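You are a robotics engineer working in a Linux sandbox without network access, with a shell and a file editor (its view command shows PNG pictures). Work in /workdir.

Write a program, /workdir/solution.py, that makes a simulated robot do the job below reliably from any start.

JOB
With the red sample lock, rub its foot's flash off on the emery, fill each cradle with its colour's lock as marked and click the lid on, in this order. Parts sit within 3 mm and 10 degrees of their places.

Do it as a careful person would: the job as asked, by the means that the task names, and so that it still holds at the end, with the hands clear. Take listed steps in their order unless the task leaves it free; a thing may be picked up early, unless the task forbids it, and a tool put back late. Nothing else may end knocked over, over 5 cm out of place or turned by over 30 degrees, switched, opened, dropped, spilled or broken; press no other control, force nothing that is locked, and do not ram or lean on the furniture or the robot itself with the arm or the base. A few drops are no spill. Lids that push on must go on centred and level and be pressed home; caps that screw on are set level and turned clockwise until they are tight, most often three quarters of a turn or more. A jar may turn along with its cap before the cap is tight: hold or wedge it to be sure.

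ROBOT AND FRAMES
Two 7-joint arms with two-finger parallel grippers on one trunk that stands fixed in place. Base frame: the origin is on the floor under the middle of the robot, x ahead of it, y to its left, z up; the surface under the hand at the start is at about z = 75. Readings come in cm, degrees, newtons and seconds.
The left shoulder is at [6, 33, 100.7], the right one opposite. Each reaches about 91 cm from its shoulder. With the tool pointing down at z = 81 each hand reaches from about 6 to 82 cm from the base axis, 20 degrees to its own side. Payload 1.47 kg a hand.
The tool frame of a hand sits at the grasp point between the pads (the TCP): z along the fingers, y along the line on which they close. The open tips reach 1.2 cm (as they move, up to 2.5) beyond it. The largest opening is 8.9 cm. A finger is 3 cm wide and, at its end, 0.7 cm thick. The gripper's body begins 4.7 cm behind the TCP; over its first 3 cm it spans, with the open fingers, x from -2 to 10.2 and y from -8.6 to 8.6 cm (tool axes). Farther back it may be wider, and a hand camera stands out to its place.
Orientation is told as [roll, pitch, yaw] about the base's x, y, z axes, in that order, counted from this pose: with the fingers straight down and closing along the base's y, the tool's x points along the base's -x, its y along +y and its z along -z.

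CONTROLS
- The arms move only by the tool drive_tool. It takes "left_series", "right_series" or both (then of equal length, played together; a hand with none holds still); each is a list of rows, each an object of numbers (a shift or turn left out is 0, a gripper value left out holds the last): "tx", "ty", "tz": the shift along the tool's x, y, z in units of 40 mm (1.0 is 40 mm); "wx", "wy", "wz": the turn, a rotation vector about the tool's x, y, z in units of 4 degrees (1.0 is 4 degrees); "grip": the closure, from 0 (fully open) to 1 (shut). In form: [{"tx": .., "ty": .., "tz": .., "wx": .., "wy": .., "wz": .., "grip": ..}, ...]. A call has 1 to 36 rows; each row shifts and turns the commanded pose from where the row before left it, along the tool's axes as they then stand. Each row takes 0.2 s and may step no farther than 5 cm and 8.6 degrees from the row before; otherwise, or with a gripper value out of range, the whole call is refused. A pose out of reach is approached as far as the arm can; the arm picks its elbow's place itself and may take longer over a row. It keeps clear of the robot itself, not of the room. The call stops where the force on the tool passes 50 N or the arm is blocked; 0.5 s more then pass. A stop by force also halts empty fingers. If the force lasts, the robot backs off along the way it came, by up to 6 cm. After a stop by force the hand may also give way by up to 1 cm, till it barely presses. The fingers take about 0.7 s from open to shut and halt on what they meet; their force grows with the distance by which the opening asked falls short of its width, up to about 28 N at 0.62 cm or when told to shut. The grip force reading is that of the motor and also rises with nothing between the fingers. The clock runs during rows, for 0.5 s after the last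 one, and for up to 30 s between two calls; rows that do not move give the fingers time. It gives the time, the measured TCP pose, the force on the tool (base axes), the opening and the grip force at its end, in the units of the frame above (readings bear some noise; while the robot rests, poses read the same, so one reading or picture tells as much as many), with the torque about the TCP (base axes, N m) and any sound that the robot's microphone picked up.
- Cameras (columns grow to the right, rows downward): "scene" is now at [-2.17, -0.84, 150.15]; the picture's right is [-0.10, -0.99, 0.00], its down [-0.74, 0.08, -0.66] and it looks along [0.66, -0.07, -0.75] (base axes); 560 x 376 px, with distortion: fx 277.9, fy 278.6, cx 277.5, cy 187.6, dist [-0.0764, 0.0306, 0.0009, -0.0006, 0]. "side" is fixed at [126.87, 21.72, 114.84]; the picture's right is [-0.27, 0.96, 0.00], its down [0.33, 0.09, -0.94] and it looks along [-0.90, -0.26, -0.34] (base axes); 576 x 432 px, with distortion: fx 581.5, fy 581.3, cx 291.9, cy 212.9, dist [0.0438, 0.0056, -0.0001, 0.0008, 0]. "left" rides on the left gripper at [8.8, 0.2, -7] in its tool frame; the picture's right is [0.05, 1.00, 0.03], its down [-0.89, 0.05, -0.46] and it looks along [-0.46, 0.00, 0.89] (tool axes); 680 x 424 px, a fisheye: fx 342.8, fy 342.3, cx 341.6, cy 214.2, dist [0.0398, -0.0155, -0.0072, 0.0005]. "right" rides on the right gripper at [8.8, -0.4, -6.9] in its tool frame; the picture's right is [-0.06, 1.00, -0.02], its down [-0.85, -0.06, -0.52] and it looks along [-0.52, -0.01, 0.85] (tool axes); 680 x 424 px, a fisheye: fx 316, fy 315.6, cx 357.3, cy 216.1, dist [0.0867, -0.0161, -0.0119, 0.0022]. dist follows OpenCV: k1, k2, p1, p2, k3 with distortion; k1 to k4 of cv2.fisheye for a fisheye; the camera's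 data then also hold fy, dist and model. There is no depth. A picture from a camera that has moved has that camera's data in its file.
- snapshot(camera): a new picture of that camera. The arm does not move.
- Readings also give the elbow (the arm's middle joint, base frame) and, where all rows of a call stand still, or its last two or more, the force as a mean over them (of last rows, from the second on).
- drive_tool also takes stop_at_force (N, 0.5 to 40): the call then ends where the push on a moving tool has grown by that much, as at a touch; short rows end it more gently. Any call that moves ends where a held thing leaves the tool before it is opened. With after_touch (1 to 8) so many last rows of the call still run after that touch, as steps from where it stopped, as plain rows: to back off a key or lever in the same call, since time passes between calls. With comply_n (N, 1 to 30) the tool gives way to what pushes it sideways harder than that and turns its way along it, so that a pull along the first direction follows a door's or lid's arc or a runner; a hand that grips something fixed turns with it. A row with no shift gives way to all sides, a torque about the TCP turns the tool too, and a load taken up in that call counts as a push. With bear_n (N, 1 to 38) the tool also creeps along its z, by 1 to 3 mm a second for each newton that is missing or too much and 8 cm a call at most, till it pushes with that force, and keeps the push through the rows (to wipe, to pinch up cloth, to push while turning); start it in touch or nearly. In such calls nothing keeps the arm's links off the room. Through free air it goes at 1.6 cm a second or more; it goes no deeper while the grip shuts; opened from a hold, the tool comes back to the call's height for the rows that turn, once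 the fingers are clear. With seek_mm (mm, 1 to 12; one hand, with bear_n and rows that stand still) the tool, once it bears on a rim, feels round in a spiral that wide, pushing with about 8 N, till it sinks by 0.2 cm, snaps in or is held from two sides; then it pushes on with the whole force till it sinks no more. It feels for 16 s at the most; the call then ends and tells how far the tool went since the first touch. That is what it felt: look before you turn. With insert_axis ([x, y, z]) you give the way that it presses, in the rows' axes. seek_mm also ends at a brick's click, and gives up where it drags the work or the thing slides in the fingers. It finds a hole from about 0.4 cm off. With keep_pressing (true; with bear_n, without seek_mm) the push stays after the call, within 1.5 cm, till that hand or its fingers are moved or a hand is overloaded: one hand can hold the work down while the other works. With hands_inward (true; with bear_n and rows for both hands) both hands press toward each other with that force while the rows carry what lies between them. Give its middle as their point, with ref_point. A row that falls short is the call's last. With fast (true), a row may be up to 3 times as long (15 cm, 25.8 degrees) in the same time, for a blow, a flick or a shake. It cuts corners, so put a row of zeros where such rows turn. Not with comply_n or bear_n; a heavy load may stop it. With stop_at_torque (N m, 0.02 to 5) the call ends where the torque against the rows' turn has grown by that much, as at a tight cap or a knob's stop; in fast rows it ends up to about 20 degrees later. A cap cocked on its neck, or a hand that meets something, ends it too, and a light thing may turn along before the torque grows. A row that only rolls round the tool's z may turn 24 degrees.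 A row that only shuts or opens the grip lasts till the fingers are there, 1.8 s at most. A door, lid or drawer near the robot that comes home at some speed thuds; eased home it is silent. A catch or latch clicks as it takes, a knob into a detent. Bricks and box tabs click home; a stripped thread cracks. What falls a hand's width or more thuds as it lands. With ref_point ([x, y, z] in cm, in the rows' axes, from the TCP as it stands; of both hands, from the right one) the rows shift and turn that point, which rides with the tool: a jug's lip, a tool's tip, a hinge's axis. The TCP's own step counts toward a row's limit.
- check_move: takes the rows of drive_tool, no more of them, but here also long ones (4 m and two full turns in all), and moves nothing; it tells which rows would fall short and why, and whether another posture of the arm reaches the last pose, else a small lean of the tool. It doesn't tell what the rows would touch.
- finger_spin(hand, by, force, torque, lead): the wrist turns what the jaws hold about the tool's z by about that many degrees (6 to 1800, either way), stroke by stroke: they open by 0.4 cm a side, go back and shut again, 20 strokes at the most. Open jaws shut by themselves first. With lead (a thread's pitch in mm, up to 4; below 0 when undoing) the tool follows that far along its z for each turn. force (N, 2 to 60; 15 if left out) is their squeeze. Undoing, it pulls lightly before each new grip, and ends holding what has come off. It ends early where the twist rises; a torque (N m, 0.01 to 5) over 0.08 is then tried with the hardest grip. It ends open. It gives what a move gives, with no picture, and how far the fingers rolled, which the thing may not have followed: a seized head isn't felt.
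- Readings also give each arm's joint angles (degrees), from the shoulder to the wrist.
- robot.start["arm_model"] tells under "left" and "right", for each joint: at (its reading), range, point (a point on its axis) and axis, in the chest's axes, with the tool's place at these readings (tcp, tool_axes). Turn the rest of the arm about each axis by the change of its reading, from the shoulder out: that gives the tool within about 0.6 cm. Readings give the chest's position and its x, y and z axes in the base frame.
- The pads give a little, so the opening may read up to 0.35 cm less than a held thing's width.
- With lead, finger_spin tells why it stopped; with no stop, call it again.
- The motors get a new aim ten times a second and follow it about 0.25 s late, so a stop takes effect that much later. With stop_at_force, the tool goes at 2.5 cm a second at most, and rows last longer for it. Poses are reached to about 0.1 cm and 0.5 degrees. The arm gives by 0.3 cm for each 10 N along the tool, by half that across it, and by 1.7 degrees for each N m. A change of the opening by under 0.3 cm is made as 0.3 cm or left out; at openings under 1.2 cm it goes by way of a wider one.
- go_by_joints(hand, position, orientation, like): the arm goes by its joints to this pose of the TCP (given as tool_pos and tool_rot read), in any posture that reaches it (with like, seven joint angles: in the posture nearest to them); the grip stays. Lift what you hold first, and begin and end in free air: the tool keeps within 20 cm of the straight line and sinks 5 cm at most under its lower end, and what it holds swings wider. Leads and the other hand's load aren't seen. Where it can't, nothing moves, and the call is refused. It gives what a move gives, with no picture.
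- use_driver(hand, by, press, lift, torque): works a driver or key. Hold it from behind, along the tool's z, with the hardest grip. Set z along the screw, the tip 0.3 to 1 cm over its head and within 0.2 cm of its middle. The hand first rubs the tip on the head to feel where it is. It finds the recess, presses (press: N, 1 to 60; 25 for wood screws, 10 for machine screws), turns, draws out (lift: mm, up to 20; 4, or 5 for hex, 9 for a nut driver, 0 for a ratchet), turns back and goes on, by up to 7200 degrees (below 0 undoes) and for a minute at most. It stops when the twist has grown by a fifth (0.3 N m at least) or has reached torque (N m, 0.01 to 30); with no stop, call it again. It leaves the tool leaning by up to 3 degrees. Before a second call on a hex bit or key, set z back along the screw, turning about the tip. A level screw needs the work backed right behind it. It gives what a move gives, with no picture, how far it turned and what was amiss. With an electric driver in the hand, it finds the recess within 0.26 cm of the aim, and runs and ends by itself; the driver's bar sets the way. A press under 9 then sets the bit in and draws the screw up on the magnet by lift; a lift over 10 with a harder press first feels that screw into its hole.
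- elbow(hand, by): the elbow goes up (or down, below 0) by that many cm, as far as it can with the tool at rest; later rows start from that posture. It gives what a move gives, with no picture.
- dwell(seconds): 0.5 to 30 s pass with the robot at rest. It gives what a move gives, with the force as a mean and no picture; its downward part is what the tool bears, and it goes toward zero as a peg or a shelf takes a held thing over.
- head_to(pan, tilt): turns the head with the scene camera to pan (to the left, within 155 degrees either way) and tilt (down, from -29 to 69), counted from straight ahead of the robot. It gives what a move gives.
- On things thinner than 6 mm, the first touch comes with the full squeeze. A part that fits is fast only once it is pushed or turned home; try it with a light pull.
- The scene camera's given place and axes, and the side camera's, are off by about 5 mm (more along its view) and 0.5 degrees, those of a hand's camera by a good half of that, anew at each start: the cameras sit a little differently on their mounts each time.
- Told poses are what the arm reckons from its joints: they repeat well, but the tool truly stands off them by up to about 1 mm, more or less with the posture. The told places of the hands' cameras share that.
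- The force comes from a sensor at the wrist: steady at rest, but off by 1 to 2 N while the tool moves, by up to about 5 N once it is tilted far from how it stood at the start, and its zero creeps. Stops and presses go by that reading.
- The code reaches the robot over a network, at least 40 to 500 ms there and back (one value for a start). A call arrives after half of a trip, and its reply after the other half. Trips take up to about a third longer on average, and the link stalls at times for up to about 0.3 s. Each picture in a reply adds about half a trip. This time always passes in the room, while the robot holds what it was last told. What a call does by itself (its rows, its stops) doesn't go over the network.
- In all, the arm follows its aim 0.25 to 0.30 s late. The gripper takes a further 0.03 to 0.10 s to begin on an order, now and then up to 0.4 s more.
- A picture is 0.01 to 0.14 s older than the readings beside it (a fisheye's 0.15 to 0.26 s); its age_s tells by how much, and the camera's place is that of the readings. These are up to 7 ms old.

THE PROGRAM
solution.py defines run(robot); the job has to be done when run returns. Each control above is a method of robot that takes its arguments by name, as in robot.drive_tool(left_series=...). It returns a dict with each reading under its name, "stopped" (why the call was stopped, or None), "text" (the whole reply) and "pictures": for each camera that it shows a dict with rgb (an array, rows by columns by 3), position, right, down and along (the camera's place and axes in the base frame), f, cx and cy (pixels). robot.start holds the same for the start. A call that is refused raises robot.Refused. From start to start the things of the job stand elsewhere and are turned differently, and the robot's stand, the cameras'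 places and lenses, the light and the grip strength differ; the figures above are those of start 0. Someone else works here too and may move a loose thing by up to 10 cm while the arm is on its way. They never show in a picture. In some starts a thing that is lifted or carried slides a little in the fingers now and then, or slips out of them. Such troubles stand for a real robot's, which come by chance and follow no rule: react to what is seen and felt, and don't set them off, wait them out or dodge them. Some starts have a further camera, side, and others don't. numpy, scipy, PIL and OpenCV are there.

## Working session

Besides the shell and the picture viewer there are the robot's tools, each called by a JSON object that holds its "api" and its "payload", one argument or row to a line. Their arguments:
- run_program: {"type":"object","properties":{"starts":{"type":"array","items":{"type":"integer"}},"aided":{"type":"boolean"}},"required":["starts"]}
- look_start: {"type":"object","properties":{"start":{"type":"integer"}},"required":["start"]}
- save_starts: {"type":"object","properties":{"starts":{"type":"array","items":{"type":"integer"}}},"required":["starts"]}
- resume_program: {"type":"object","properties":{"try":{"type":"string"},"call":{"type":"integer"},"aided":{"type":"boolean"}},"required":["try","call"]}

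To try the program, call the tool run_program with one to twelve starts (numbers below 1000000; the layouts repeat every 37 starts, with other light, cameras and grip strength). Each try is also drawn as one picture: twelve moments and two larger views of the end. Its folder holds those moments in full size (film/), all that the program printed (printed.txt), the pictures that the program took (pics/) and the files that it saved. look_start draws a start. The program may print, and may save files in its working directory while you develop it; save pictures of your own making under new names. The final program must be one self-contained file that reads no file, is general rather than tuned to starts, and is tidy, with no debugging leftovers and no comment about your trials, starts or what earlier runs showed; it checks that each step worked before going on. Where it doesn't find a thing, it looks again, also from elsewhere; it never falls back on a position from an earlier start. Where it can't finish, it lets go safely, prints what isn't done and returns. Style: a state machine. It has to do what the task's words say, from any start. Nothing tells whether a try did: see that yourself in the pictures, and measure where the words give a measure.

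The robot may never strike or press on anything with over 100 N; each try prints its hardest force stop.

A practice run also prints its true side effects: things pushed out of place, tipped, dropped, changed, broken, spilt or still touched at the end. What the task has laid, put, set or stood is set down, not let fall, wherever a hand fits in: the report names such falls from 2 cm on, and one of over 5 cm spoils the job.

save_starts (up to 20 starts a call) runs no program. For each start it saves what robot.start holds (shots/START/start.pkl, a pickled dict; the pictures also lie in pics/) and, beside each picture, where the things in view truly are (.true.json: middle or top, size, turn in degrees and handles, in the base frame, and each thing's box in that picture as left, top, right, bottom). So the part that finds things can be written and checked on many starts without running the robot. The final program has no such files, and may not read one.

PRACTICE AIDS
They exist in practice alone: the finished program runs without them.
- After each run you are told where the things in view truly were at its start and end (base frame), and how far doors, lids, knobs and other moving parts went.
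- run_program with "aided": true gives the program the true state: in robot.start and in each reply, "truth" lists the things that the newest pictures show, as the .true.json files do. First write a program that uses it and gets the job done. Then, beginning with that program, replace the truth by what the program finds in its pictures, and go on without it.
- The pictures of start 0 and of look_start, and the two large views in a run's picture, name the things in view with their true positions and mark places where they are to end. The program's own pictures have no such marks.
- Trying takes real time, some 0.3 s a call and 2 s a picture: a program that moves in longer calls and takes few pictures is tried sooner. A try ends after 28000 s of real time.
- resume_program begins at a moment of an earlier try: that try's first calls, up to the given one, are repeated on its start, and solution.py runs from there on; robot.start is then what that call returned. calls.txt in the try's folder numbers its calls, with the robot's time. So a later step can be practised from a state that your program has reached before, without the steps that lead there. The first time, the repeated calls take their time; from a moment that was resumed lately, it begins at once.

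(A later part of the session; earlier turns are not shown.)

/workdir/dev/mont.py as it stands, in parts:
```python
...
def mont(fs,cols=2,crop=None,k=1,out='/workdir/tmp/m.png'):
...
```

```bash
cd /workdir && cat tmp/cal.py; cat tmp/summ.py; cat dev/mont.py; python3 tmp/summ.py | head -150
```

```text
import sys,glob; sys.path.insert(0,'dev')
for f in ['base0','cam0','fit0']: exec(open(f'dev/{f}.py').read())
from mont import *
D=[pickle.load(open(f,'rb')) for f in sorted(glob.glob('runs/005_start4/*_pl.pkl'))+sorted(glob.glob('runs/004_start4/00[068]*.pkl'))]
cams=[Cam(d['pic']) for d in D]
order=['green','yellow','red','purple','orange']
locks={'red':(54.3,45.6,-55),'green':(43.7,29.5,-79),'yellow':(46.1,18.5,-160),'purple':(48.8,47.2,-139),'orange':(44.3,36.6,-24)}
names='x y z yaw pitch w y0 y1 hb hs th r L1 rn L2 L3 rh zl'.split()
x=np.r_[55.5,34.3,75.8,-42,2.7,.75,-1,2.1,.9,1.7,.2,.52,.8,.37,1.15,1.5,.5,.53,np.zeros(6),np.array([(a,b,c+90) for a,b,c in locks.values()]).ravel()]
def model(x):
    X,Y,Z,yaw,pitch,w,y0,y1,hb,hs,th,r,L1,rn,L2,L3,rh,zl=x[:18]; P=[];C=[]
    for k in range(5):
        c=(k-2)*pitch
        for V in (box(c-w,c+w,y0,y1,hb,hs),box(c-w,c+w,y0,y0+th,hs,1.9),box(c-w,c+w,y1-th,y1,hs,1.9)): P.append(V@rot([0,0,1],yaw).T+[X,Y,Z]); C.append(order[k])
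    G=[(P,C)]
    for k,c in enumerate(locks):
        a,b,t=x[24+3*k:27+3*k]
        G.append(([V@rot([0,0,1],t).T+[a,b,Z+zl] for V in (drum(-L1,L1,r),drum(L1,L2,rn),drum(L2,L3,rh))],[c]*3))
    return G
for it in range(8):
    obs=[];G=model(x);ims=[]
    for ci,cam in enumerate(cams):
        c=shifted(cam,x[18:24]); dark=cv2.dilate((cam.rgb.max(2)<60).astype(np.uint8)*(np.arange(424)>250)[:,None].astype(np.uint8),np.ones((9,9)))
        im=cv2.resize(cam.rgb,None,fx=4,fy=4,interpolation=cv2.INTER_CUBIC)
        for gi,(P,C) in enumerate(G):
            V=np.concatenate(P)
            if np.linalg.norm(V.mean(0)-c.o)>24: continue
            k,i,j,f,n=outline(c,P); uv=c.proj(V[i]+(V[j]-V[i])*f); d=np.zeros(len(k)); m=d.copy()
            for col in set(C):
                s=np.array(C)[k]==col
                if s.any(): d[s],m[s]=search(cam.rgb@np.array(AX[col],float),uv[s],n[s],[7,5,3,2,2,2,2,2][it])
            ok=(m>6)&(dark[np.clip(uv[:,1].astype(int),0,423),np.clip(uv[:,0].astype(int),0,679)]==0)
            if ok.sum()<10: continue
            obs.append((ci,gi,i[ok],j[ok],f[ok],n[ok],(uv+n*d[:,None])[ok]))
            for p,q in zip(uv[ok],obs[-1][-1]): cv2.circle(im,tuple((p*4+2).astype(int)),1,(0,0,0),-1); cv2.circle(im,tuple((q*4+2).astype(int)),1,(0,255,255),-1)
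        ims.append(im)
    def res(x):
        Vs=[np.concatenate(P) for P,C in model(x)]; cs=[shifted(c,x[18:24]) for c in cams]
        return np.concatenate([((cs[ci].proj(Vs[g][i]+(Vs[g][j]-Vs[g][i])*f)-t)*n).sum(1) for ci,g,i,j,f,n,t in obs])
    free=np.ones(len(x),bool)
    if it<2: free[4:18]=False
    def r2(y): z=x.copy(); z[free]=y; return res(z)
    x[free]=least_squares(r2,x[free],loss='cauchy',f_scale=1 if it<3 else .5,max_nfev=15).x
    print(it,np.median(np.abs(res(x))))
print(dict(zip(names,x.round(3).tolist()))); print(x[18:24].round(3)); print(x[24:].reshape(5,3).round(2))
mont([ims[5][600:1000,700:1900],ims[3][300:1000,900:1700],ims[10][400:1000,1100:2000]],cols=2)
import json,glob,pickle,sys
import numpy as np
for s in sorted(int(p.split('/')[-1]) for p in glob.glob('shots/*')):
    d=pickle.load(open(f'shots/{s}/start.pkl','rb'))
    T={}
    for f in glob.glob(f'shots/{s}/pics/*.true.json'):
        for t in json.load(open(f))['things']:
            T[(t['name'],tuple(t.get('centre',t.get('top',[]))))]=t
    print('== start',s,list(d['pictures']),d['left_tool_pos'],d['right_tool_pos'],d['head pan, tilt'], {c:(p['f'],p['rgb'].shape[:2],p['model']) for c,p in d['pictures'].items()})
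    for k,t in sorted(T.items()):
        if 'button' in k[0]: 
            if 'red' in k[0]: print('   ',k)
            continue
        print('   ',k[0],k[1],t.get('size'),t.get('yaw'),t.get('tilt'))
import sys,pickle
from PIL import Image
import numpy as np
def load(f):
    if f.endswith('.pkl'): return Image.fromarray(pickle.load(open(f,'rb'))['pic']['rgb'])
    return Image.open(f).convert('RGB')
def mont(fs,cols=2,crop=None,k=1,out='/workdir/tmp/m.png'):
    ims=[load(f) if isinstance(f,str) else Image.fromarray(f) for f in fs]
    if crop: ims=[i.crop(crop) for i in ims]
    ims=[i.resize((int(i.width*k),int(i.height*k)),Image.BICUBIC) for i in ims]
    w=max(i.width for i in ims);h=max(i.height for i in ims)
    W=Image.new('RGB',(w*cols,h*((len(ims)+cols-1)//cols)))
    for n,i in enumerate(ims): W.paste(i,(w*(n%cols),h*(n//cols)))
    W.save(out)
== start 0 ['scene', 'right', 'left', 'side'] [41.03, 21.41, 109.55] [44.49, -12.67, 100.75] [-6.0, 48.5] {'scene': (277.9, (376, 560), 'radial'), 'right': (316.0, (424, 680), 'fisheye'), 'left': (342.8, (424, 680), 'fisheye'), 'side': (581.5, (432, 576), 'radial')}
    bowl (71.8, -38.8, 77.1) [12.3, 12.3, 4.2] 60.0 0
    case lid (53.4, -16.0, 76.3) [16.0, 5.4, 2.7] -88.0 0
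    lid (64.7, -48.6, 96.0) [3.2, 3.2, 1.3] 83.0 0
    mug (55.4, -37.9, 79.7) [11.5, 7.8, 9.5] -157.0 0
    sample lock (61.3, 1.8, 75.5) [1.1, 1.1, 1.6] -38.0 90
    sample lock (63.9, -7.4, 75.5) [1.1, 1.1, 1.6] -120.0 90
    sample lock (67.3, 3.6, 75.5) [1.1, 1.1, 1.6] -180.0 90
    sample lock (70.9, 7.5, 75.5) [1.1, 1.1, 1.6] -125.0 90
    sample lock (72.7, 15.4, 75.5) [1.1, 1.1, 1.6] -62.0 90
    sample plinth (75.9, -2.7, 75.9) [16.0, 5.4, 1.9] -125.0 0
    water bottle (64.7, -48.6, 85.6) [6.4, 6.4, 21.3] 83.0 0
== start 1 ['scene', 'right', 'left', 'side'] [38.99, 50.87, 107.28] [55.24, 0.41, 97.88] [29.6, 55.8] {'scene': (223.6, (376, 560), 'radial'), 'right': (318.9, (424, 680), 'fisheye'), 'left': (307.4, (424, 680), 'fisheye'), 'side': (549.5, (432, 576), 'radial')}
    bowl (71.4, 11.9, 76.4) [11.5, 11.5, 4.4] 107.0 0
    case lid (38.3, 14.0, 75.6) [16.0, 5.4, 2.7] -57.0 0
    cord lock (74.3, 20.9, 74.8) [1.1, 1.1, 1.6] -179.0 90
    emery pad (52.0, 57.2, 74.9) [7.0, 12.0, 1.4] -91.0 0
    lid (73.3, -3.1, 95.2) [3.2, 3.2, 1.3] 103.0 0
    mug (61.7, 0.8, 79.1) [11.8, 7.9, 9.6] -171.0 0
    ('red lock button', (43.6, 55.7, 74.8))
    sample lock (38.6, 25.3, 74.8) [1.1, 1.1, 1.6] -125.0 90
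    sample lock (41.2, 43.3, 74.8) [1.1, 1.1, 1.6] -103.0 90
    sample lock (42.9, 38.2, 74.8) [1.1, 1.1, 1.6] -122.0 90
    sample lock (42.9, 54.8, 74.8) [1.1, 1.1, 1.6] -38.0 90
    sample lock (43.0, 28.0, 74.8) [1.1, 1.1, 1.6] -26.0 90
    sample plinth (49.9, 39.5, 75.2) [16.0, 5.4, 1.9] -81.0 0
    water bottle (73.3, -3.1, 84.9) [6.4, 6.4, 21.3] 103.0 0
== start 2 ['scene', 'right', 'left', 'side'] [36.17, 14.99, 108.69] [44.13, -13.93, 102.34] [-9.8, 48.0] {'scene': (311.9, (376, 560), 'radial'), 'right': (348.8, (424, 680), 'fisheye'), 'left': (341.1, (424, 680), 'fisheye'), 'side': (581.5, (432, 576), 'radial')}
    bowl (68.1, -38.0, 78.1) [12.8, 12.8, 4.5] 46.0 0
    case lid (59.0, -22.1, 77.2) [16.0, 5.4, 2.7] 104.0 0
    cord lock (79.0, -18.1, 76.4) [1.1, 1.1, 1.6] -5.0 90
    lid (58.9, -50.8, 96.9) [3.2, 3.2, 1.3] 50.0 0
    mug (48.5, -40.0, 80.6) [11.6, 7.8, 9.5] 175.0 0
    sample lock (55.1, -4.9, 76.4) [1.1, 1.1, 1.6] 147.0 90
    sample lock (65.3, 1.2, 76.4) [1.1, 1.1, 1.6] -104.0 90
    sample lock (67.7, 13.3, 76.4) [1.1, 1.1, 1.6] -82.0 90
    sample lock (69.1, 8.6, 76.4) [1.1, 1.1, 1.6] -53.0 90
    sample lock (73.7, 9.4, 76.4) [1.1, 1.1, 1.6] -127.0 90
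    sample plinth (73.5, -3.5, 76.8) [16.0, 5.4, 1.9] -162.0 0
    water bottle (58.9, -50.8, 86.5) [6.4, 6.4, 21.3] 50.0 0
== start 3 ['scene', 'right', 'left', 'side'] [42.03, 19.31, 101.09] [44.82, -11.59, 102.94] [-6.7, 52.8] {'scene': (306.8, (376, 560), 'radial'), 'right': (310.4, (424, 680), 'fisheye'), 'left': (304.1, (424, 680), 'fisheye'), 'side': (575.8, (432, 576), 'radial')}
    bowl (64.8, -37.0, 77.0) [12.6, 12.6, 4.2] 21.0 0
    case lid (44.1, -15.0, 76.2) [16.0, 5.4, 2.7] -16.0 0
    cord lock (74.5, -14.9, 75.4) [1.1, 1.1, 1.6] 1.0 90
    lid (59.5, -48.4, 95.9) [3.2, 3.2, 1.3] 70.0 0
    mug (49.2, -39.2, 79.5) [11.2, 7.6, 9.2] 152.0 0
    ('red lock button', (69.2, 13.7, 75.4))
    sample lock (50.9, 2.6, 75.4) [1.1, 1.1, 1.6] -178.0 90
    sample lock (52.8, 5.6, 75.4) [1.1, 1.1, 1.6] 177.0 90
    sample lock (56.2, 9.3, 75.4) [1.1, 1.1, 1.6] -50.0 90
    sample lock (58.0, -1.5, 75.4) [1.1, 1.1, 1.6] -149.0 90
    sample lock (68.2, 13.1, 75.4) [1.1, 1.1, 1.6] -61.0 90
    sample plinth (65.9, -1.4, 75.8) [16.0, 5.4, 1.9] -110.0 0
== start 4 ['scene', 'right', 'left', 'side'] [43.68, 46.85, 105.61] [45.92, 6.17, 103.05] [20.5, 50.5] {'scene': (306.3, (376, 560), 'radial'), 'right': (307.7, (424, 680), 'fisheye'), 'left': (300.8, (424, 680), 'fisheye'), 'side': (587.3, (432, 576), 'radial')}
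    bowl (74.2, 4.4, 78.2) [11.7, 11.7, 4.8] 34.0 0
    case lid (52.7, 9.4, 77.2) [16.0, 5.4, 2.7] 102.0 0
    emery pad (50.7, 55.6, 76.5) [7.0, 12.0, 1.4] -127.0 0
    lid (77.8, -9.5, 96.8) [3.2, 3.2, 1.3] 91.0 0
    mug (64.9, -8.8, 80.5) [11.3, 7.6, 9.3] -139.0 0
    ('red lock button', (55.2, 46.2, 76.4))
    sample lock (43.7, 29.5, 76.4) [1.1, 1.1, 1.6] -79.0 90
    sample lock (44.3, 36.6, 76.4) [1.1, 1.1, 1.6] -24.0 90
    sample lock (46.1, 18.5, 76.4) [1.1, 1.1, 1.6] -160.0 90
    sample lock (48.8, 47.2, 76.4) [1.1, 1.1, 1.6] -139.0 90
    sample lock (54.3, 45.6, 76.4) [1.1, 1.1, 1.6] -55.0 90
    sample plinth (55.5, 34.3, 76.8) [16.0, 5.4, 1.9] -42.0 0
== start 5 ['scene', 'right', 'left', 'side'] [39.89, 47.24, 107.66] [38.66, 6.15, 106.07] [22.5, 54.7] {'scene': (275.2, (376, 560), 'radial'), 'right': (314.6, (424, 680), 'fisheye'), 'left': (328.8, (424, 680), 'fisheye'), 'side': (593.2, (432, 576), 'radial')}
    case lid (46.6, 14.9, 76.1) [16.0, 5.4, 2.7] -56.0 0
    emery pad (46.3, 54.7, 75.4) [7.0, 12.0, 1.4] -97.0 0
    lid (69.6, -2.2, 95.7) [3.2, 3.2, 1.3] 97.0 0
    mug (58.3, 1.2, 79.2) [10.9, 7.4, 9.0] -89.0 0
    ('red lock button', (35.3, 54.4, 75.3))
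    sample lock (34.5, 38.2, 75.3) [1.1, 1.1, 1.6] -73.0 90
    sample lock (34.5, 53.5, 75.3) [1.1, 1.1, 1.6] -42.0 90
    sample lock (36.6, 48.1, 75.3) [1.1, 1.1, 1.6] -26.0 90
    sample lock (39.9, 47.0, 75.3) [1.1, 1.1, 1.6] -122.0 90
    sample lock (42.6, 25.3, 75.3) [1.1, 1.1, 1.6] -154.0 90
    sample plinth (46.9, 40.1, 75.7) [16.0, 5.4, 1.9] -94.0 0
    springless cord lock (59.8, 47.1, 75.3) [1.1, 1.1, 1.6] 64.0 90
== start 6 ['scene', 'right', 'left', 'side'] [37.77, 51.74, 108.98] [45.4, 9.04, 102.08] [22.4, 53.6] {'scene': (295.5, (376, 560), 'radial'), 'right': (318.6, (424, 680), 'fisheye'), 'left': (326.1, (424, 680), 'fisheye'), 'side': (570.1, (432, 576), 'radial')}
    bowl (70.7, 2.4, 76.8) [13.2, 13.2, 4.7] 56.0 0
    case lid (52.6, 5.6, 75.7) [16.0, 5.4, 2.7] 49.0 0
    lid (73.3, -11.9, 95.4) [3.2, 3.2, 1.3] 104.0 0
    mug (59.7, -12.3, 79.3) [11.9, 8.0, 9.8] -130.0 0
    ('red lock button', (38.8, 38.6, 74.9))
    sample lock (35.6, 18.7, 74.9) [1.1, 1.1, 1.6] -161.0 90
    sample lock (38.0, 37.8, 74.9) [1.1, 1.1, 1.6] -43.0 90
    sample lock (38.5, 30.3, 74.9) [1.1, 1.1, 1.6] -121.0 90
    sample lock (43.6, 24.7, 74.9) [1.1, 1.1, 1.6] -56.0 90
    sample lock (54.9, 18.0, 74.9) [1.1, 1.1, 1.6] 39.0 90
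    sample plinth (53.6, 31.2, 75.3) [16.0, 5.4, 1.9] -70.0 0
== start 7 ['scene', 'right', 'left', 'side'] [37.67, 51.75, 106.46] [46.27, 0.29, 105.56] [26.0, 54.0] {'scene': (254.2, (376, 560), 'radial'), 'right': (316.1, (424, 680), 'fisheye'), 'left': (306.1, (424, 680), 'fisheye'), 'side': (587.3, (432, 576), 'radial')}
    case lid (44.4, 10.8, 76.8) [16.0, 5.4, 2.7] -63.0 0
    emery pad (51.3, 55.8, 76.1) [7.0, 12.0, 1.4] -133.0 0
    lid (77.0, -4.4, 96.4) [3.2, 3.2, 1.3] 126.0 0
    mug (63.5, -0.8, 79.9) [10.9, 7.3, 8.9] -72.0 0
    ('red lock button', (41.2, 56.4, 76.0))
    sample lock (36.2, 33.7, 76.0) [1.1, 1.1, 1.6] -14.0 90
    sample lock (40.1, 50.9, 76.0) [1.1, 1.1, 1.6] -117.0 90
    sample lock (41.1, 55.3, 76.0) [1.1, 1.1, 1.6] -2.0 90
    sample lock (41.6, 29.7, 76.0) [1.1, 1.1, 1.6] -57.0 90
    sample lock (49.3, 25.0, 76.0) [1.1, 1.1, 1.6] -155.0 90
    sample plinth (49.2, 38.4, 76.4) [16.0, 5.4, 1.9] -134.0 0
    water bottle (77.0, -4.4, 86.1) [6.4, 6.4, 21.3] 126.0 0
== start 8 ['scene', 'right', 'left', 'side'] [35.77, 16.14, 109.6] [41.3, -20.94, 109.0] [-7.2, 49.1] {'scene': (321.9, (376, 560), 'radial'), 'right': (306.1, (424, 680), 'fisheye'), 'left': (323.6, (424, 680), 'fisheye'), 'side': (573.5, (432, 576), 'radial')}
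    case lid (51.5, -20.3, 77.3) [16.0, 5.4, 2.7] 152.0 0
    lid (58.9, -58.8, 97.0) [3.2, 3.2, 1.3] 74.0 0
    mug (53.0, -47.2, 81.1) [12.5, 8.4, 10.2] -162.0 0
    sample lock (57.8, -7.9, 76.5) [1.1, 1.1, 1.6] 142.0 90
    sample lock (67.3, 1.7, 76.5) [1.1, 1.1, 1.6] -40.0 90
    sample lock (67.5, -8.4, 76.5) [1.1, 1.1, 1.6] -118.0 90
    sample lock (69.8, 6.6, 76.5) [1.1, 1.1, 1.6] -78.0 90
    sample lock (73.4, 4.4, 76.5) [1.1, 1.1, 1.6] -169.0 90
== start 9 ['scene', 'right', 'left', 'side'] [44.86, 47.61, 106.28] [46.27, 2.07, 107.61] [25.0, 53.6] {'scene': (286.4, (376, 560), 'radial'), 'right': (343.8, (424, 680), 'fisheye'), 'left': (333.9, (424, 680), 'fisheye'), 'side': (575.8, (432, 576), 'radial')}
    case lid (43.9, 13.0, 77.1) [16.0, 5.4, 2.7] -133.0 0
    emery pad (55.1, 55.5, 76.5) [7.0, 12.0, 1.4] -66.0 0
    lid (75.9, -8.7, 96.8) [3.2, 3.2, 1.3] 80.0 0
    mug (61.9, -9.2, 80.2) [10.7, 7.2, 8.8] 176.0 0
    ('red lock button', (58.2, 46.9, 76.3))
    sample lock (47.6, 32.0, 76.3) [1.1, 1.1, 1.6] -162.0 90
    sample lock (49.8, 40.2, 76.3) [1.1, 1.1, 1.6] -29.0 90
    sample lock (51.0, 26.1, 76.3) [1.1, 1.1, 1.6] -53.0 90
    sample lock (57.2, 46.5, 76.3) [1.1, 1.1, 1.6] -70.0 90
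    sample lock (62.0, 46.4, 76.3) [1.1, 1.1, 1.6] -95.0 90
    sample plinth (57.6, 34.6, 76.7) [16.0, 5.4, 1.9] -83.0 0
    water bottle (75.9, -8.7, 86.4) [6.4, 6.4, 21.3] 80.0 0
== start 10 ['scene', 'right', 'left', 'side'] [43.17, 16.57, 101.83] [37.08, -12.54, 109.08] [-8.0, 50.8] {'scene': (299.2, (376, 560), 'radial'), 'right': (320.8, (424, 680), 'fisheye'), 'left': (319.5, (424, 680), 'fisheye'), 'side': (599.1, (432, 576), 'radial')}
    case lid (53.2, -14.4, 76.4) [16.0, 5.4, 2.7] 109.0 0
    lid (57.4, -47.6, 96.0) [3.2, 3.2, 1.3] 63.0 0
    mug (49.5, -34.2, 79.5) [10.8, 7.3, 8.9] -171.0 0
    ('red lock button', (67.0, 17.7, 75.6))
    sample lock (51.9, -3.5, 75.6) [1.1, 1.1, 1.6] 153.0 90
    sample lock (59.3, 7.7, 75.6) [1.1, 1.1, 1.6] -24.0 90
    sample lock (62.6, -9.5, 75.6) [1.1, 1.1, 1.6] -130.0 90
    sample lock (66.2, 16.9, 75.6) [1.1, 1.1, 1.6] -43.0 90
    sample lock (75.9, 11.4, 75.6) [1.1, 1.1, 1.6] -153.0 90
    sample plinth (68.5, -0.7, 76.0) [16.0, 5.4, 1.9] -89.0 0
== start 11 ['scene', 'right', 'left', 'side'] [46.65, 26.01, 100.56] [45.73, -7.25, 101.16] [-1.3, 49.1] {'scene': (260.8, (376, 560), 'radial'), 'right': (311.9, (424, 680), 'fisheye'), 'left': (311.0, (424, 680), 'fisheye'), 'side': (587.3, (432, 576), 'radial')}
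    case lid (55.5, -10.8, 75.4) [16.0, 5.4, 2.7] -30.0 0
    lid (64.2, -42.4, 95.0) [3.2, 3.2, 1.3] 99.0 0
    mug (57.0, -34.4, 78.7) [11.3, 7.6, 9.2] -145.0 0
    ('red lock button', (72.9, 24.6, 74.6))
    sample lock (59.6, 1.8, 74.6) [1.1, 1.1, 1.6] 155.0 90
    sample lock (65.8, 9.9, 74.6) [1.1, 1.1, 1.6] -88.0 90
    sample lock (68.9, 13.5, 74.6) [1.1, 1.1, 1.6] -27.0 90
    sample lock (71.9, 24.0, 74.6) [1.1, 1.1, 1.6] -58.0 90
    sample lock (73.2, 18.6, 74.6) [1.1, 1.1, 1.6] -121.0 90
    sample plinth (73.4, 4.4, 75.0) [16.0, 5.4, 1.9] -123.0 0
    water bottle (64.2, -42.4, 84.7) [6.4, 6.4, 21.3] 99.0 0
== start 12 ['scene', 'right', 'left', 'side'] [44.43, 25.89, 101.56] [44.06, -14.08, 98.93] [0.2, 51.7] {'scene': (227.0, (376, 560), 'radial'), 'right': (334.3, (424, 680), 'fisheye'), 'left': (317.6, (424, 680), 'fisheye'), 'side': (599.1, (432, 576), 'radial')}
```

```bash
cd /workdir && cat dev/e5.py dev/e6.py dev/e7.py dev/e9.py dev/e10.py dev/e11.py; cat tmp/v.py; ls runs/004_start4 runs/005_start4 runs/008_start4 runs/010_start4 runs/012_start4; cat shots/0/pics/000_scene.true.json | head -60
```

```text
def run(robot):
    b=Bot(robot); h='left'; arms={k:Arm(robot.start,k) for k in ('left','right')}
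    z0=75.8
    b.drive('left',[{'grip':0.72}])
    c=np.array([54.3,45.55,z0]); u=np.array([math.cos(math.radians(35)),math.sin(math.radians(35)),0])
    al=6; Rg=down(35+180,-al)
    foot=c-u*.81
    far=np.array([-1.5,0,2.49]); pg=foot+u*.55-Rg@far; pg[2]=z0+2.49*math.cos(math.radians(al))+1.5*math.sin(math.radians(al))
    E=np.array([50.7,55.6,77.2])
    for be,n,F in ((73,1,3),(73,3,4),(73,4,7)):
        goj(b,arms,h,pg+[0,0,6],Rg); b.move(h,pg+[0,0,.6],Rg); b.move(h,pg-[0,0,.4],Rg,step=.07,stop_at_force=3)
        d=b.drive(h,[{'grip':1}]); print(d['left_width'],d['left_grip_force'],d['left_wrist_force'])
        q,Q=b.pose(h); ft=Q.T@(foot+[0,0,.53]-q)
        b.move(h,pg+[0,0,6],Rg); b.snap(h,'held')
        R=down(120,50); p=E-R@ft
        goj(b,arms,h,p+[0,0,6],R)
        R=down(120,be); p=E-R@ft
        if n==1: print(robot.check_move(left_series=b.rows(h,p+[0,0,3],R))['text'][:300])
        b.move(h,p+[0,0,3],R); b.move(h,p+[0,0,1],R); d=b.move(h,p-[0,0,.3],R,step=.07,stop_at_force=2)
        print('touch',be,b.pose(h)[0]-p,d['left_wrist_force'],d['left_moment'],d['left_joint angles'])
        ax=[float(v) for v in R.T@[0,0,-1]]
        for k in range(n):
            rows=[{}]*3+([{'ty':.15}]*3+[{'ty':-.15}]*6+[{'ty':.15}]*3)*2
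            d=b.drive(h,rows,bear_n=F,insert_axis=ax)
            print('rub',(b.pose(h)[0]-p).round(2),d['left_wrist_force'],d['left_moment'],d['left_width'],d['time_s'],d['text'].split('head pan')[1][20:])
        b.snap('side','side'); b.snap(h,'own')
        b.move(h,p+[0,0,7],R); b.move(h,p+[0,0,7],down(120,50))
        goj(b,arms,h,pg+[0,0,6],Rg); b.snap(h,'after'); b.move(h,pg+[0,0,.9],Rg); b.move(h,pg-[0,0,.4],Rg,step=.07,stop_at_force=3)
        b.drive(h,[{'grip':.72}]); b.move(h,pg+[0,0,6],Rg)
        R=down(35,10); p=c+[0,0,.5]-R@(np.array([8.8,0,-7])+np.array([-.47,0,.88])*12.5); p[2]=max(p[2],z0+3.5)
        goj(b,arms,h,p+[0,0,5],R); b.move(h,p,R); b.snap(h,'show'); b.move(h,p+[0,0,5],R)
def run(robot):
    b=Bot(robot); h='left'; print([k for k in robot.start]); arms={k:Arm(robot.start,k) for k in ('left','right')}
    z0=75.8
    c=np.array([54.3,45.55,z0]); u=np.array([math.cos(math.radians(35)),math.sin(math.radians(35)),0])
    al=6; Rg=down(35+180,-al)
    foot=c-u*.81
    far=np.array([-1.5,0,2.49]); pg=foot+u*.55-Rg@far; pg[2]=z0+2.49*math.cos(math.radians(al))+1.5*math.sin(math.radians(al))
    p,R=b.pose(h)
    ax=[float(v) for v in R.T@[0,0,-1]]
    for k in range(10):
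        rows=[{}]*3+([{'ty':.15}]*3+[{'ty':-.15}]*6+[{'ty':.15}]*3)*2+[{}]*4
        d=b.drive(h,rows,bear_n=7,insert_axis=ax)
        print('rub',(b.pose(h)[0]-p).round(2),d['left_wrist_force'],d['left_width'],d['time_s'],d['text'].split('head pan')[1][20:])
    b.move(h,p+[0,0,7],R); b.move(h,p+[0,0,7],down(120,50))
    goj(b,arms,h,pg+[0,0,6],Rg); b.snap(h,'after'); b.move(h,pg+[0,0,.9],Rg); b.move(h,pg-[0,0,.4],Rg,step=.07,stop_at_force=3)
    b.drive(h,[{'grip':.72}]); b.move(h,pg+[0,0,6],Rg)
    for c,y in (((54.7,45.8),35),((44.3,36.6),66),((43.7,29.5),11)):
      for t in (5,-22):
        R=down(y,t); p=np.r_[c,z0+.5]-R@(np.array([8.8,0,-7])+np.array([-.47,0,.88])*11); p[2]=max(p[2],z0+5.5)
        goj(b,arms,h,p+[0,0,5],R); b.move(h,p,R); b.snap(h,'show'); b.move(h,p+[0,0,5],R)
def run(robot):
    b=Bot(robot); h='left'; arms={k:Arm(robot.start,k) for k in ('left','right')}
    z0=75.8
    goj(b,arms,'right',[30,-35,105],down(-90))
    b.drive('left',[{'grip':0.75}])
    P=rot([0,0,1],-42.24); C=np.array([55.916,34.736,z0])
    L=[(0,43.62,29.54,10.9,0,0,.25,0),(1,46.05,18.45,-70,.15,0,.25,0),(3,48.77,47.28,-49,0,.2,.45,0),(4,44.25,36.66,65.5,-.25,0,.45,0),(2,54.3,45.53,35,0,0,.48,40)]
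    for k,x,y,ya,da,dl,dep,al in L:
        s,c=math.sin(math.radians(al)),math.cos(math.radians(al))
        def pose(m,ya,z):
            R=down(ya,al); ref=np.array([-1.5 if al else 0,0,2.49]); u=rot([0,0,1],ya)[:,0]
            return np.r_[m[:2],z]-R@ref-(u*.3 if al else 0),R
        m=np.array([x,y,0])+rot([0,0,1],ya)[:,0]*.335
        p,R=pose(m,ya,z0+.53-dep)
        goj(b,arms,h,p+[0,0,6],R); b.move(h,p+[0,0,1],R); b.move(h,p,R,step=.3); d=b.drive(h,[{'grip':1}]); e=b.pose(h)[0]-p; print(k,d['left_width'],d['left_grip_force'],e.round(2))
        b.move(h,p+[0,0,6],R)
        p,R=pose(C+P@[(k-2)*2.8+dl,da,0],-42.24-90,z0+1.9)
        goj(b,arms,h,p+[0,0,5],R); b.move(h,p+[0,0,.8],R); b.snap(h,'over'); d=b.move(h,p-[0,0,.5],R,step=.07,stop_at_force=2)
        print('  touch',(P.T@(b.pose(h)[0]-p)).round(2),d['left_wrist_force'])
        d=b.drive(h,[{'grip':.82}]); print(d['text'].split('head pan')[1][20:]); b.move(h,p+[0,0,4],R,grip=.75); b.snap(h,'put')
    p=np.array([52.7,9.4,z0+1.2+2.19]); R=down(102)
    b.drive(h,[{'grip':.15}]); goj(b,arms,h,p+[0,0,6],R); b.move(h,p,R,step=2); b.snap(h,'lid'); d=b.drive(h,[{'grip':1}]); print(d['left_width'],d['left_grip_force'],(b.pose(h)[0]-p).round(2))
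    b.move(h,p+[0,0,6],R)
    p=C+P@[0,-.6,1.2+2.19]; R=down(180-42.24)
    goj(b,arms,h,p+[0,0,6],R); b.move(h,p+[0,0,2.6],R); b.snap(h,'lid')
    d=b.move(h,p-[0,0,.5],R,step=.1,stop_at_force=3); print('touch',(b.pose(h)[0]-p).round(2),d['left_wrist_force'],d['left_moment'],d['text'].split('head pan')[1][20:]); b.snap('side','side')
    for F in (8,15,25):
        d=b.drive(h,[{}]*8,bear_n=F); print(F,(b.pose(h)[0]-p).round(2),d['left_wrist_force'],d['left_moment'],d['text'].split('head pan')[1][20:],[k for k in d if 'sound' in k])
    b.drive(h,[{'grip':.15}]); b.move(h,p+[0,0,7],R); b.snap(h,'lid'); d=b.snap('side','side')
    for t in d['truth']:
        if t['name'] in('sample lock','case lid','sample plinth'): print(t['name'],(P.T@(np.array(t['centre'])-C)).round(2),t['yaw'],t['tilt'],t['foot_top_z'])
def run(robot):
    b=Bot(robot); h='left'; arms={k:Arm(robot.start,k) for k in ('left','right')}
    z0=75.8
    goj(b,arms,'right',[30,-35,105],down(-90))
    P=rot([0,0,1],-42.24); C=np.array([55.916,34.736,z0])
    p=np.array([52.7,9.4,z0+1.2+2.19]); R=down(102)
    b.drive(h,[{'grip':.15}]); goj(b,arms,h,p+[0,0,6],R); b.snap(h,'lid'); b.move(h,p,R,step=2); d=b.drive(h,[{'grip':1}]); print(d['left_width'],d['left_grip_force'],(b.pose(h)[0]-p).round(2))
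    b.move(h,p+[0,0,6],R);  b.snap(h,'lid')
    p=C+P@[0,-.6,1.2+2.19]; R=down(180-42.24)
    b.move(h,p+[0,0,6],R); b.move(h,p+[0,0,2.6],R); b.snap(h,'lid')
    tail=lambda d:[l for l in d['text'].split('head pan')[1].split('\n')[1:] if not l.startswith('stopped')]
    for off in ([.4,0],[.25,0],[.12,0],[-.12,0],[-.25,0],[-.4,0],[0,.25],[0,.12],[0,-.12],[0,-.25],[0,0]):
        q=p+P@np.r_[off,0]; b.move(h,q+[0,0,1.3],R,step=.5)
        d=b.upd(robot.drive_tool(left_series=b.rows(h,q-[0,0,.5],R,step=.07),stop_at_force=2)); print(off,'touch',(P.T@(b.pose(h)[0]-p)).round(2),d['left_wrist_force'],d['left_moment'],tail(d))
        if off!=[0,0]: b.move(h,q+[0,0,1.3],R,step=.5)
    b.snap('side','side')
    for F in (5,8,12,18,25,35):
        d=b.drive(h,[{}]*8,bear_n=F); print(F,(P.T@(b.pose(h)[0]-p)).round(2),d['left_wrist_force'],d['left_moment'],tail(d),[(k,d[k]) for k in d if k not in robot.start and 'allow' not in k])
    b.drive(h,[{'grip':.15}]); b.move(h,p+[0,0,7],R); b.snap(h,'lid'); d=b.snap('side','side')
    for t in d['truth']:
        if t['name'] in('case lid','sample plinth'): print(t['name'],(P.T@(np.array(t['centre'])-C)).round(2),t['yaw'],t['tilt'],t['foot_top_z'])
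def run(robot):
    b=Bot(robot); h='left'
    z0=75.8
    P=rot([0,0,1],-42.24); C=np.array([55.916,34.736,z0])
    p=C+P@[0,-.6,1.2+2.19]; R=down(180-42.24)
    tail=lambda d:[l[:400] for l in d['text'].split('head pan')[1].split('\n')[1:] if not l.startswith('stopped in')]
    def rep(n,d): print(n,(P.T@(b.pose(h)[0]-p)).round(2),d['left_wrist_force'],d['left_moment'],d['time_s'],tail(d),[(k,d[k]) for k in d if k not in robot.start and 'allow' not in k and 'mean' not in k])
    for off in ([.12,.15],[-.35,-.1],[-.12,0]):
        q=p+P@np.r_[off,0]; b.move(h,q+[0,0,1.3],R,step=.5)
        d=b.upd(robot.drive_tool(left_series=b.rows(h,q-[0,0,.5],R,step=.07),stop_at_force=2)); rep(off,d)
        if off[1]:
            d=b.upd(robot.drive_tool(left_series=[{}]*4,bear_n=4,seek_mm=4)); rep('seek',d)
            d=b.upd(robot.drive_tool(left_series=b.rows(h,b.pose(h)[0]+[0,0,1.5],R,step=.2))); rep('up',d)
            d=b.snap('side','side')
            for t in d['truth']:
                if t['name'] in('case lid','sample plinth'): print(t['name'],(P.T@(np.array(t['centre'])-C)).round(2),t['yaw'],t['tilt'],t['foot_top_z'])
    for F in (5,8,12,18,25):
        d=b.drive(h,[{}]*8,bear_n=F); rep(F,d)
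    b.drive(h,[{'grip':.15}]); b.move(h,p+[0,0,7],R); b.snap(h,'lid'); d=b.snap('side','side')
    for t in d['truth']:
        if t['name'] in('case lid','sample plinth'): print(t['name'],(P.T@(np.array(t['centre'])-C)).round(2),t['yaw'],t['tilt'],t['foot_top_z'])
def run(robot):
    b=Bot(robot); h='left'
    z0=75.8
    P=rot([0,0,1],-42.24); C=np.array([55.916,34.736,z0])
    p=C+P@[0,-.6,1.2+2.19]; R=down(180-42.24)
    tail=lambda d:[l[:400] for l in d['text'].split('head pan')[1].split('\n')[1:] if not l.startswith('stopped in')]
    def rep(n,d): print(n,(P.T@(b.pose(h)[0]-p)).round(2),d['left_wrist_force'],d['left_moment'],d['time_s'],tail(d),[(k,d[k]) for k in d if k not in robot.start and 'allow' not in k and 'mean' not in k and 'stopped' not in k])
    def tr():
        d=b.snap('side','side')
        for t in d['truth']:
            if t['name'] in('case lid','sample plinth'): print(t['name'],(P.T@(np.array(t['centre'])-C)).round(2),t['yaw'],t['tilt'],t['foot_top_z'])
    tr()
    for F in (5,8,11,14,18,23):
        d=b.drive(h,[{}]*8,bear_n=F); rep(F,d)
    tr()
    q=b.pose(h)[0]
    d=b.move(h,q+[0,0,1.],R,step=.2); rep('up',d); tr()
    d=b.move(h,q-[0,0,.2],R,step=.07,stop_at_force=3); rep('down',d); tr()
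    b.drive(h,[{'grip':.15}]); b.move(h,p+[0,0,7],R); b.snap(h,'lid'); tr()
import sys,glob; sys.path.insert(0,'dev')
for f in ['base0','cam0','fit0']: exec(open(f'dev/{f}.py').read())
from mont import *
D=[pickle.load(open(f,'rb')) for f in sorted(glob.glob('runs/004_start4/0*.pkl'))[:14]]
D.pop(7)
im=np.mean([d['pic']['rgb'] for d in D],0)
d=D[3]; cam=shifted(Cam(d['pic']),np.array([0.152,-0.166,-0.242,0.35,0.235,0.192])); p=np.array(d['left_tool_pos']); R=from_rpy(d['left_tool_rot'])
print('cam in tool',R.T@(cam.o-p),[ (from_rpy(d['left_tool_rot']).T@(d['pic']['position']-d['left_tool_pos'])).round(3) for d in D[:5]])
big=cv2.resize((255*(im/255)**.5).astype(np.uint8),None,fx=6,fy=6,interpolation=cv2.INTER_CUBIC)
for s in (-1,1):
    V=box(-1.5,1.5,s*4.445,s*4.845,-2.5,1.2)
    for i in range(8):
        for j in range(i):
            if bin(i^j).count('1')==1:
                u=cam.proj(np.linspace(V[i],V[j],8)@R.T+p)*6+2.5; cv2.polylines(big,[u.astype(np.int32)],False,(255,0,0),1)
mont([big[265*6:385*6,120*6:220*6],big[275*6:395*6,395*6:495*6]])
runs/004_start4:
000_pl.pkl
001_pl.pkl
002_pl.pkl
003_pl.pkl
004_pl.pkl
005_pl.pkl
006_red.pkl
007_red.pkl
008_red.pkl
009_red.pkl
010_em.pkl
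011_lid.pkl
012_lid.pkl
013_lid.pkl
014_closed.pkl
calls.txt
film
film.png
pics
printed.txt
solution.py

runs/005_start4:
000_side.pkl
001_pl.pkl
002_pl.pkl
003_pl.pkl
004_pl.pkl
005_pl.pkl
006_pl.pkl
007_pl.pkl
008_pl.pkl
009_pl.pkl
010_touch.pkl
calls.txt
film
film.png
pics
printed.txt
solution.py

runs/008_start4:
000_held.pkl
001_side.pkl
002_own.pkl
003_after.pkl
004_show.pkl
005_held.pkl
006_side.pkl
007_own.pkl
008_after.pkl
009_show.pkl
010_held.pkl
011_side.pkl
012_own.pkl
013_after.pkl
014_show.pkl
calls.txt
film
film.png
pics
printed.txt
solution.py

runs/010_start4:
000_over.pkl
001_put.pkl
002_over.pkl
003_put.pkl
004_over.pkl
005_put.pkl
006_over.pkl
007_put.pkl
008_over.pkl
009_put.pkl
010_lid.pkl
011_lid.pkl
012_side.pkl
013_lid.pkl
014_side.pkl
calls.txt
film
film.png
pics
printed.txt
solution.py

runs/012_start4:
000_lid.pkl
001_lid.pkl
002_lid.pkl
003_side.pkl
004_lid.pkl
005_side.pkl
calls.txt
film
film.png
pics
printed.txt
solution.py
{"time_s": 0.0, "things": [{"name": "sample lock", "centre": [72.7, 15.4, 75.5], "size": [1.1, 1.1, 1.6], "yaw": -62.0, "tilt": 90, "foot_top_z": [75.0, 76.0]}, {"name": "sample lock", "centre": [63.9, -7.4, 75.5], "size": [1.1, 1.1, 1.6], "yaw": -120.0, "tilt": 90, "foot_top_z": [75.0, 76.0]}, {"name": "sample lock", "centre": [67.3, 3.6, 75.5], "size": [1.1, 1.1, 1.6], "yaw": -180.0, "tilt": 90, "foot_top_z": [75.0, 76.0]}, {"name": "sample lock", "centre": [70.9, 7.5, 75.5], "size": [1.1, 1.1, 1.6], "yaw": -125.0, "tilt": 90, "foot_top_z": [75.0, 76.0]}, {"name": "sample lock", "centre": [61.3, 1.8, 75.5], "size": [1.1, 1.1, 1.6], "yaw": -38.0, "tilt": 90, "foot_top_z": [75.0, 76.0]}, {"name": "case lid", "centre": [53.4, -16.0, 76.3], "size": [16.0, 5.4, 2.7], "yaw": -88.0, "tilt": 0, "foot_top_z": [75.0, 77.7], "box":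 [278, 198, 329, 220]}, {"name": "green lock button", "centre": [64.9, -8.0, 75.5], "moves": "slides", "axis": [-0.87, 0.49, 0.0], "now": -0.0, "shut_open": [0.0, 0.4]}, {"name": "orange lock button", "centre": [62.0, 2.7, 75.5], "moves": "slides", "axis": [-0.62, -0.79, 0.0], "now": -0.0, "shut_open": [0.0, 0.4]}, {"name": "mug", "centre": [55.4, -37.9, 79.7], "size": [11.5, 7.8, 9.5], "yaw": -157.0, "tilt": 0, "foot_top_z": [75.0, 84.4], "handles": [[50.5, -40.0, 80.5]], "box": [349, 171, 380, 205]}, {"name": "yellow lock button", "centre": [67.3, 2.4, 75.5], "moves": "slides", "axis": [0.0, 1.0, 0.0], "now": -0.0, "shut_open": [0.0, 0.4]}, {"name": "lid", "centre": [64.7, -48.6, 96.0], "size": [3.2, 3.2, 1.3], "yaw": 83.0, "tilt": 0, "foot_top_z": [95.3, 96.6], "box": [395, 131, 402, 141]}, {"name": "sample plinth", "centre": [75.9, -2.7, 75.9], "size": [16.0, 5.4, 1.9], "yaw": -125.0, "tilt": 0, "foot_top_z": [75.0, 76.9], "box": [239, 156, 278, 179]}, {"name": "purple lock button", "centre": [71.8, 6.9, 75.5], "moves": "slides", "axis": [-0.82, 0.57, 0.0], "now": -0.0, "shut_open": [0.0, 0.4]}, {"name": "cord lock button", "centre": [80.7, -17.2, 75.5], "moves": "slides", "axis": [1.0, -0.02, 0.0], "now": -0.0, "shut_open": [0.0, 0.4]}, {"name": "bowl", "centre": [71.8, -38.8, 77.1], "size": [12.3, 12.3, 4.2], "yaw": 60.0, "tilt": 0, "foot_top_z": [75.0, 79.2], "box": [338, 150, 371, 175]}, {"name": "water bottle", "centre": [64.7, -48.6, 85.6], "size": [6.4, 6.4, 21.3], "yaw": 83.0, "tilt": 0, "foot_top_z": [75.0, 96.3], "box": [374, 136, 404, 186]}]}
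```

View /workdir/start0/pics/000_scene.png

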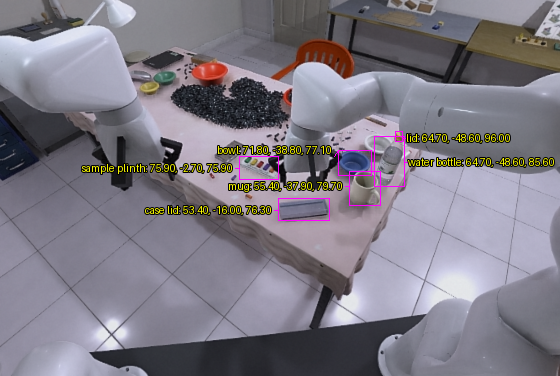

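```bash
cd /workdir && python3 -c "
import sys; sys.path.insert(0,'dev')
from mont import *
mont(['shots/0/pics/000_left.png','shots/0/pics/000_right.png','runs/004_start4/000_pl.pkl','runs/004_start4/010_em.pkl','runs/004_start4/011_lid.pkl','runs/012_start4/002_lid.pkl'])
"
```

```text
(no output)
```

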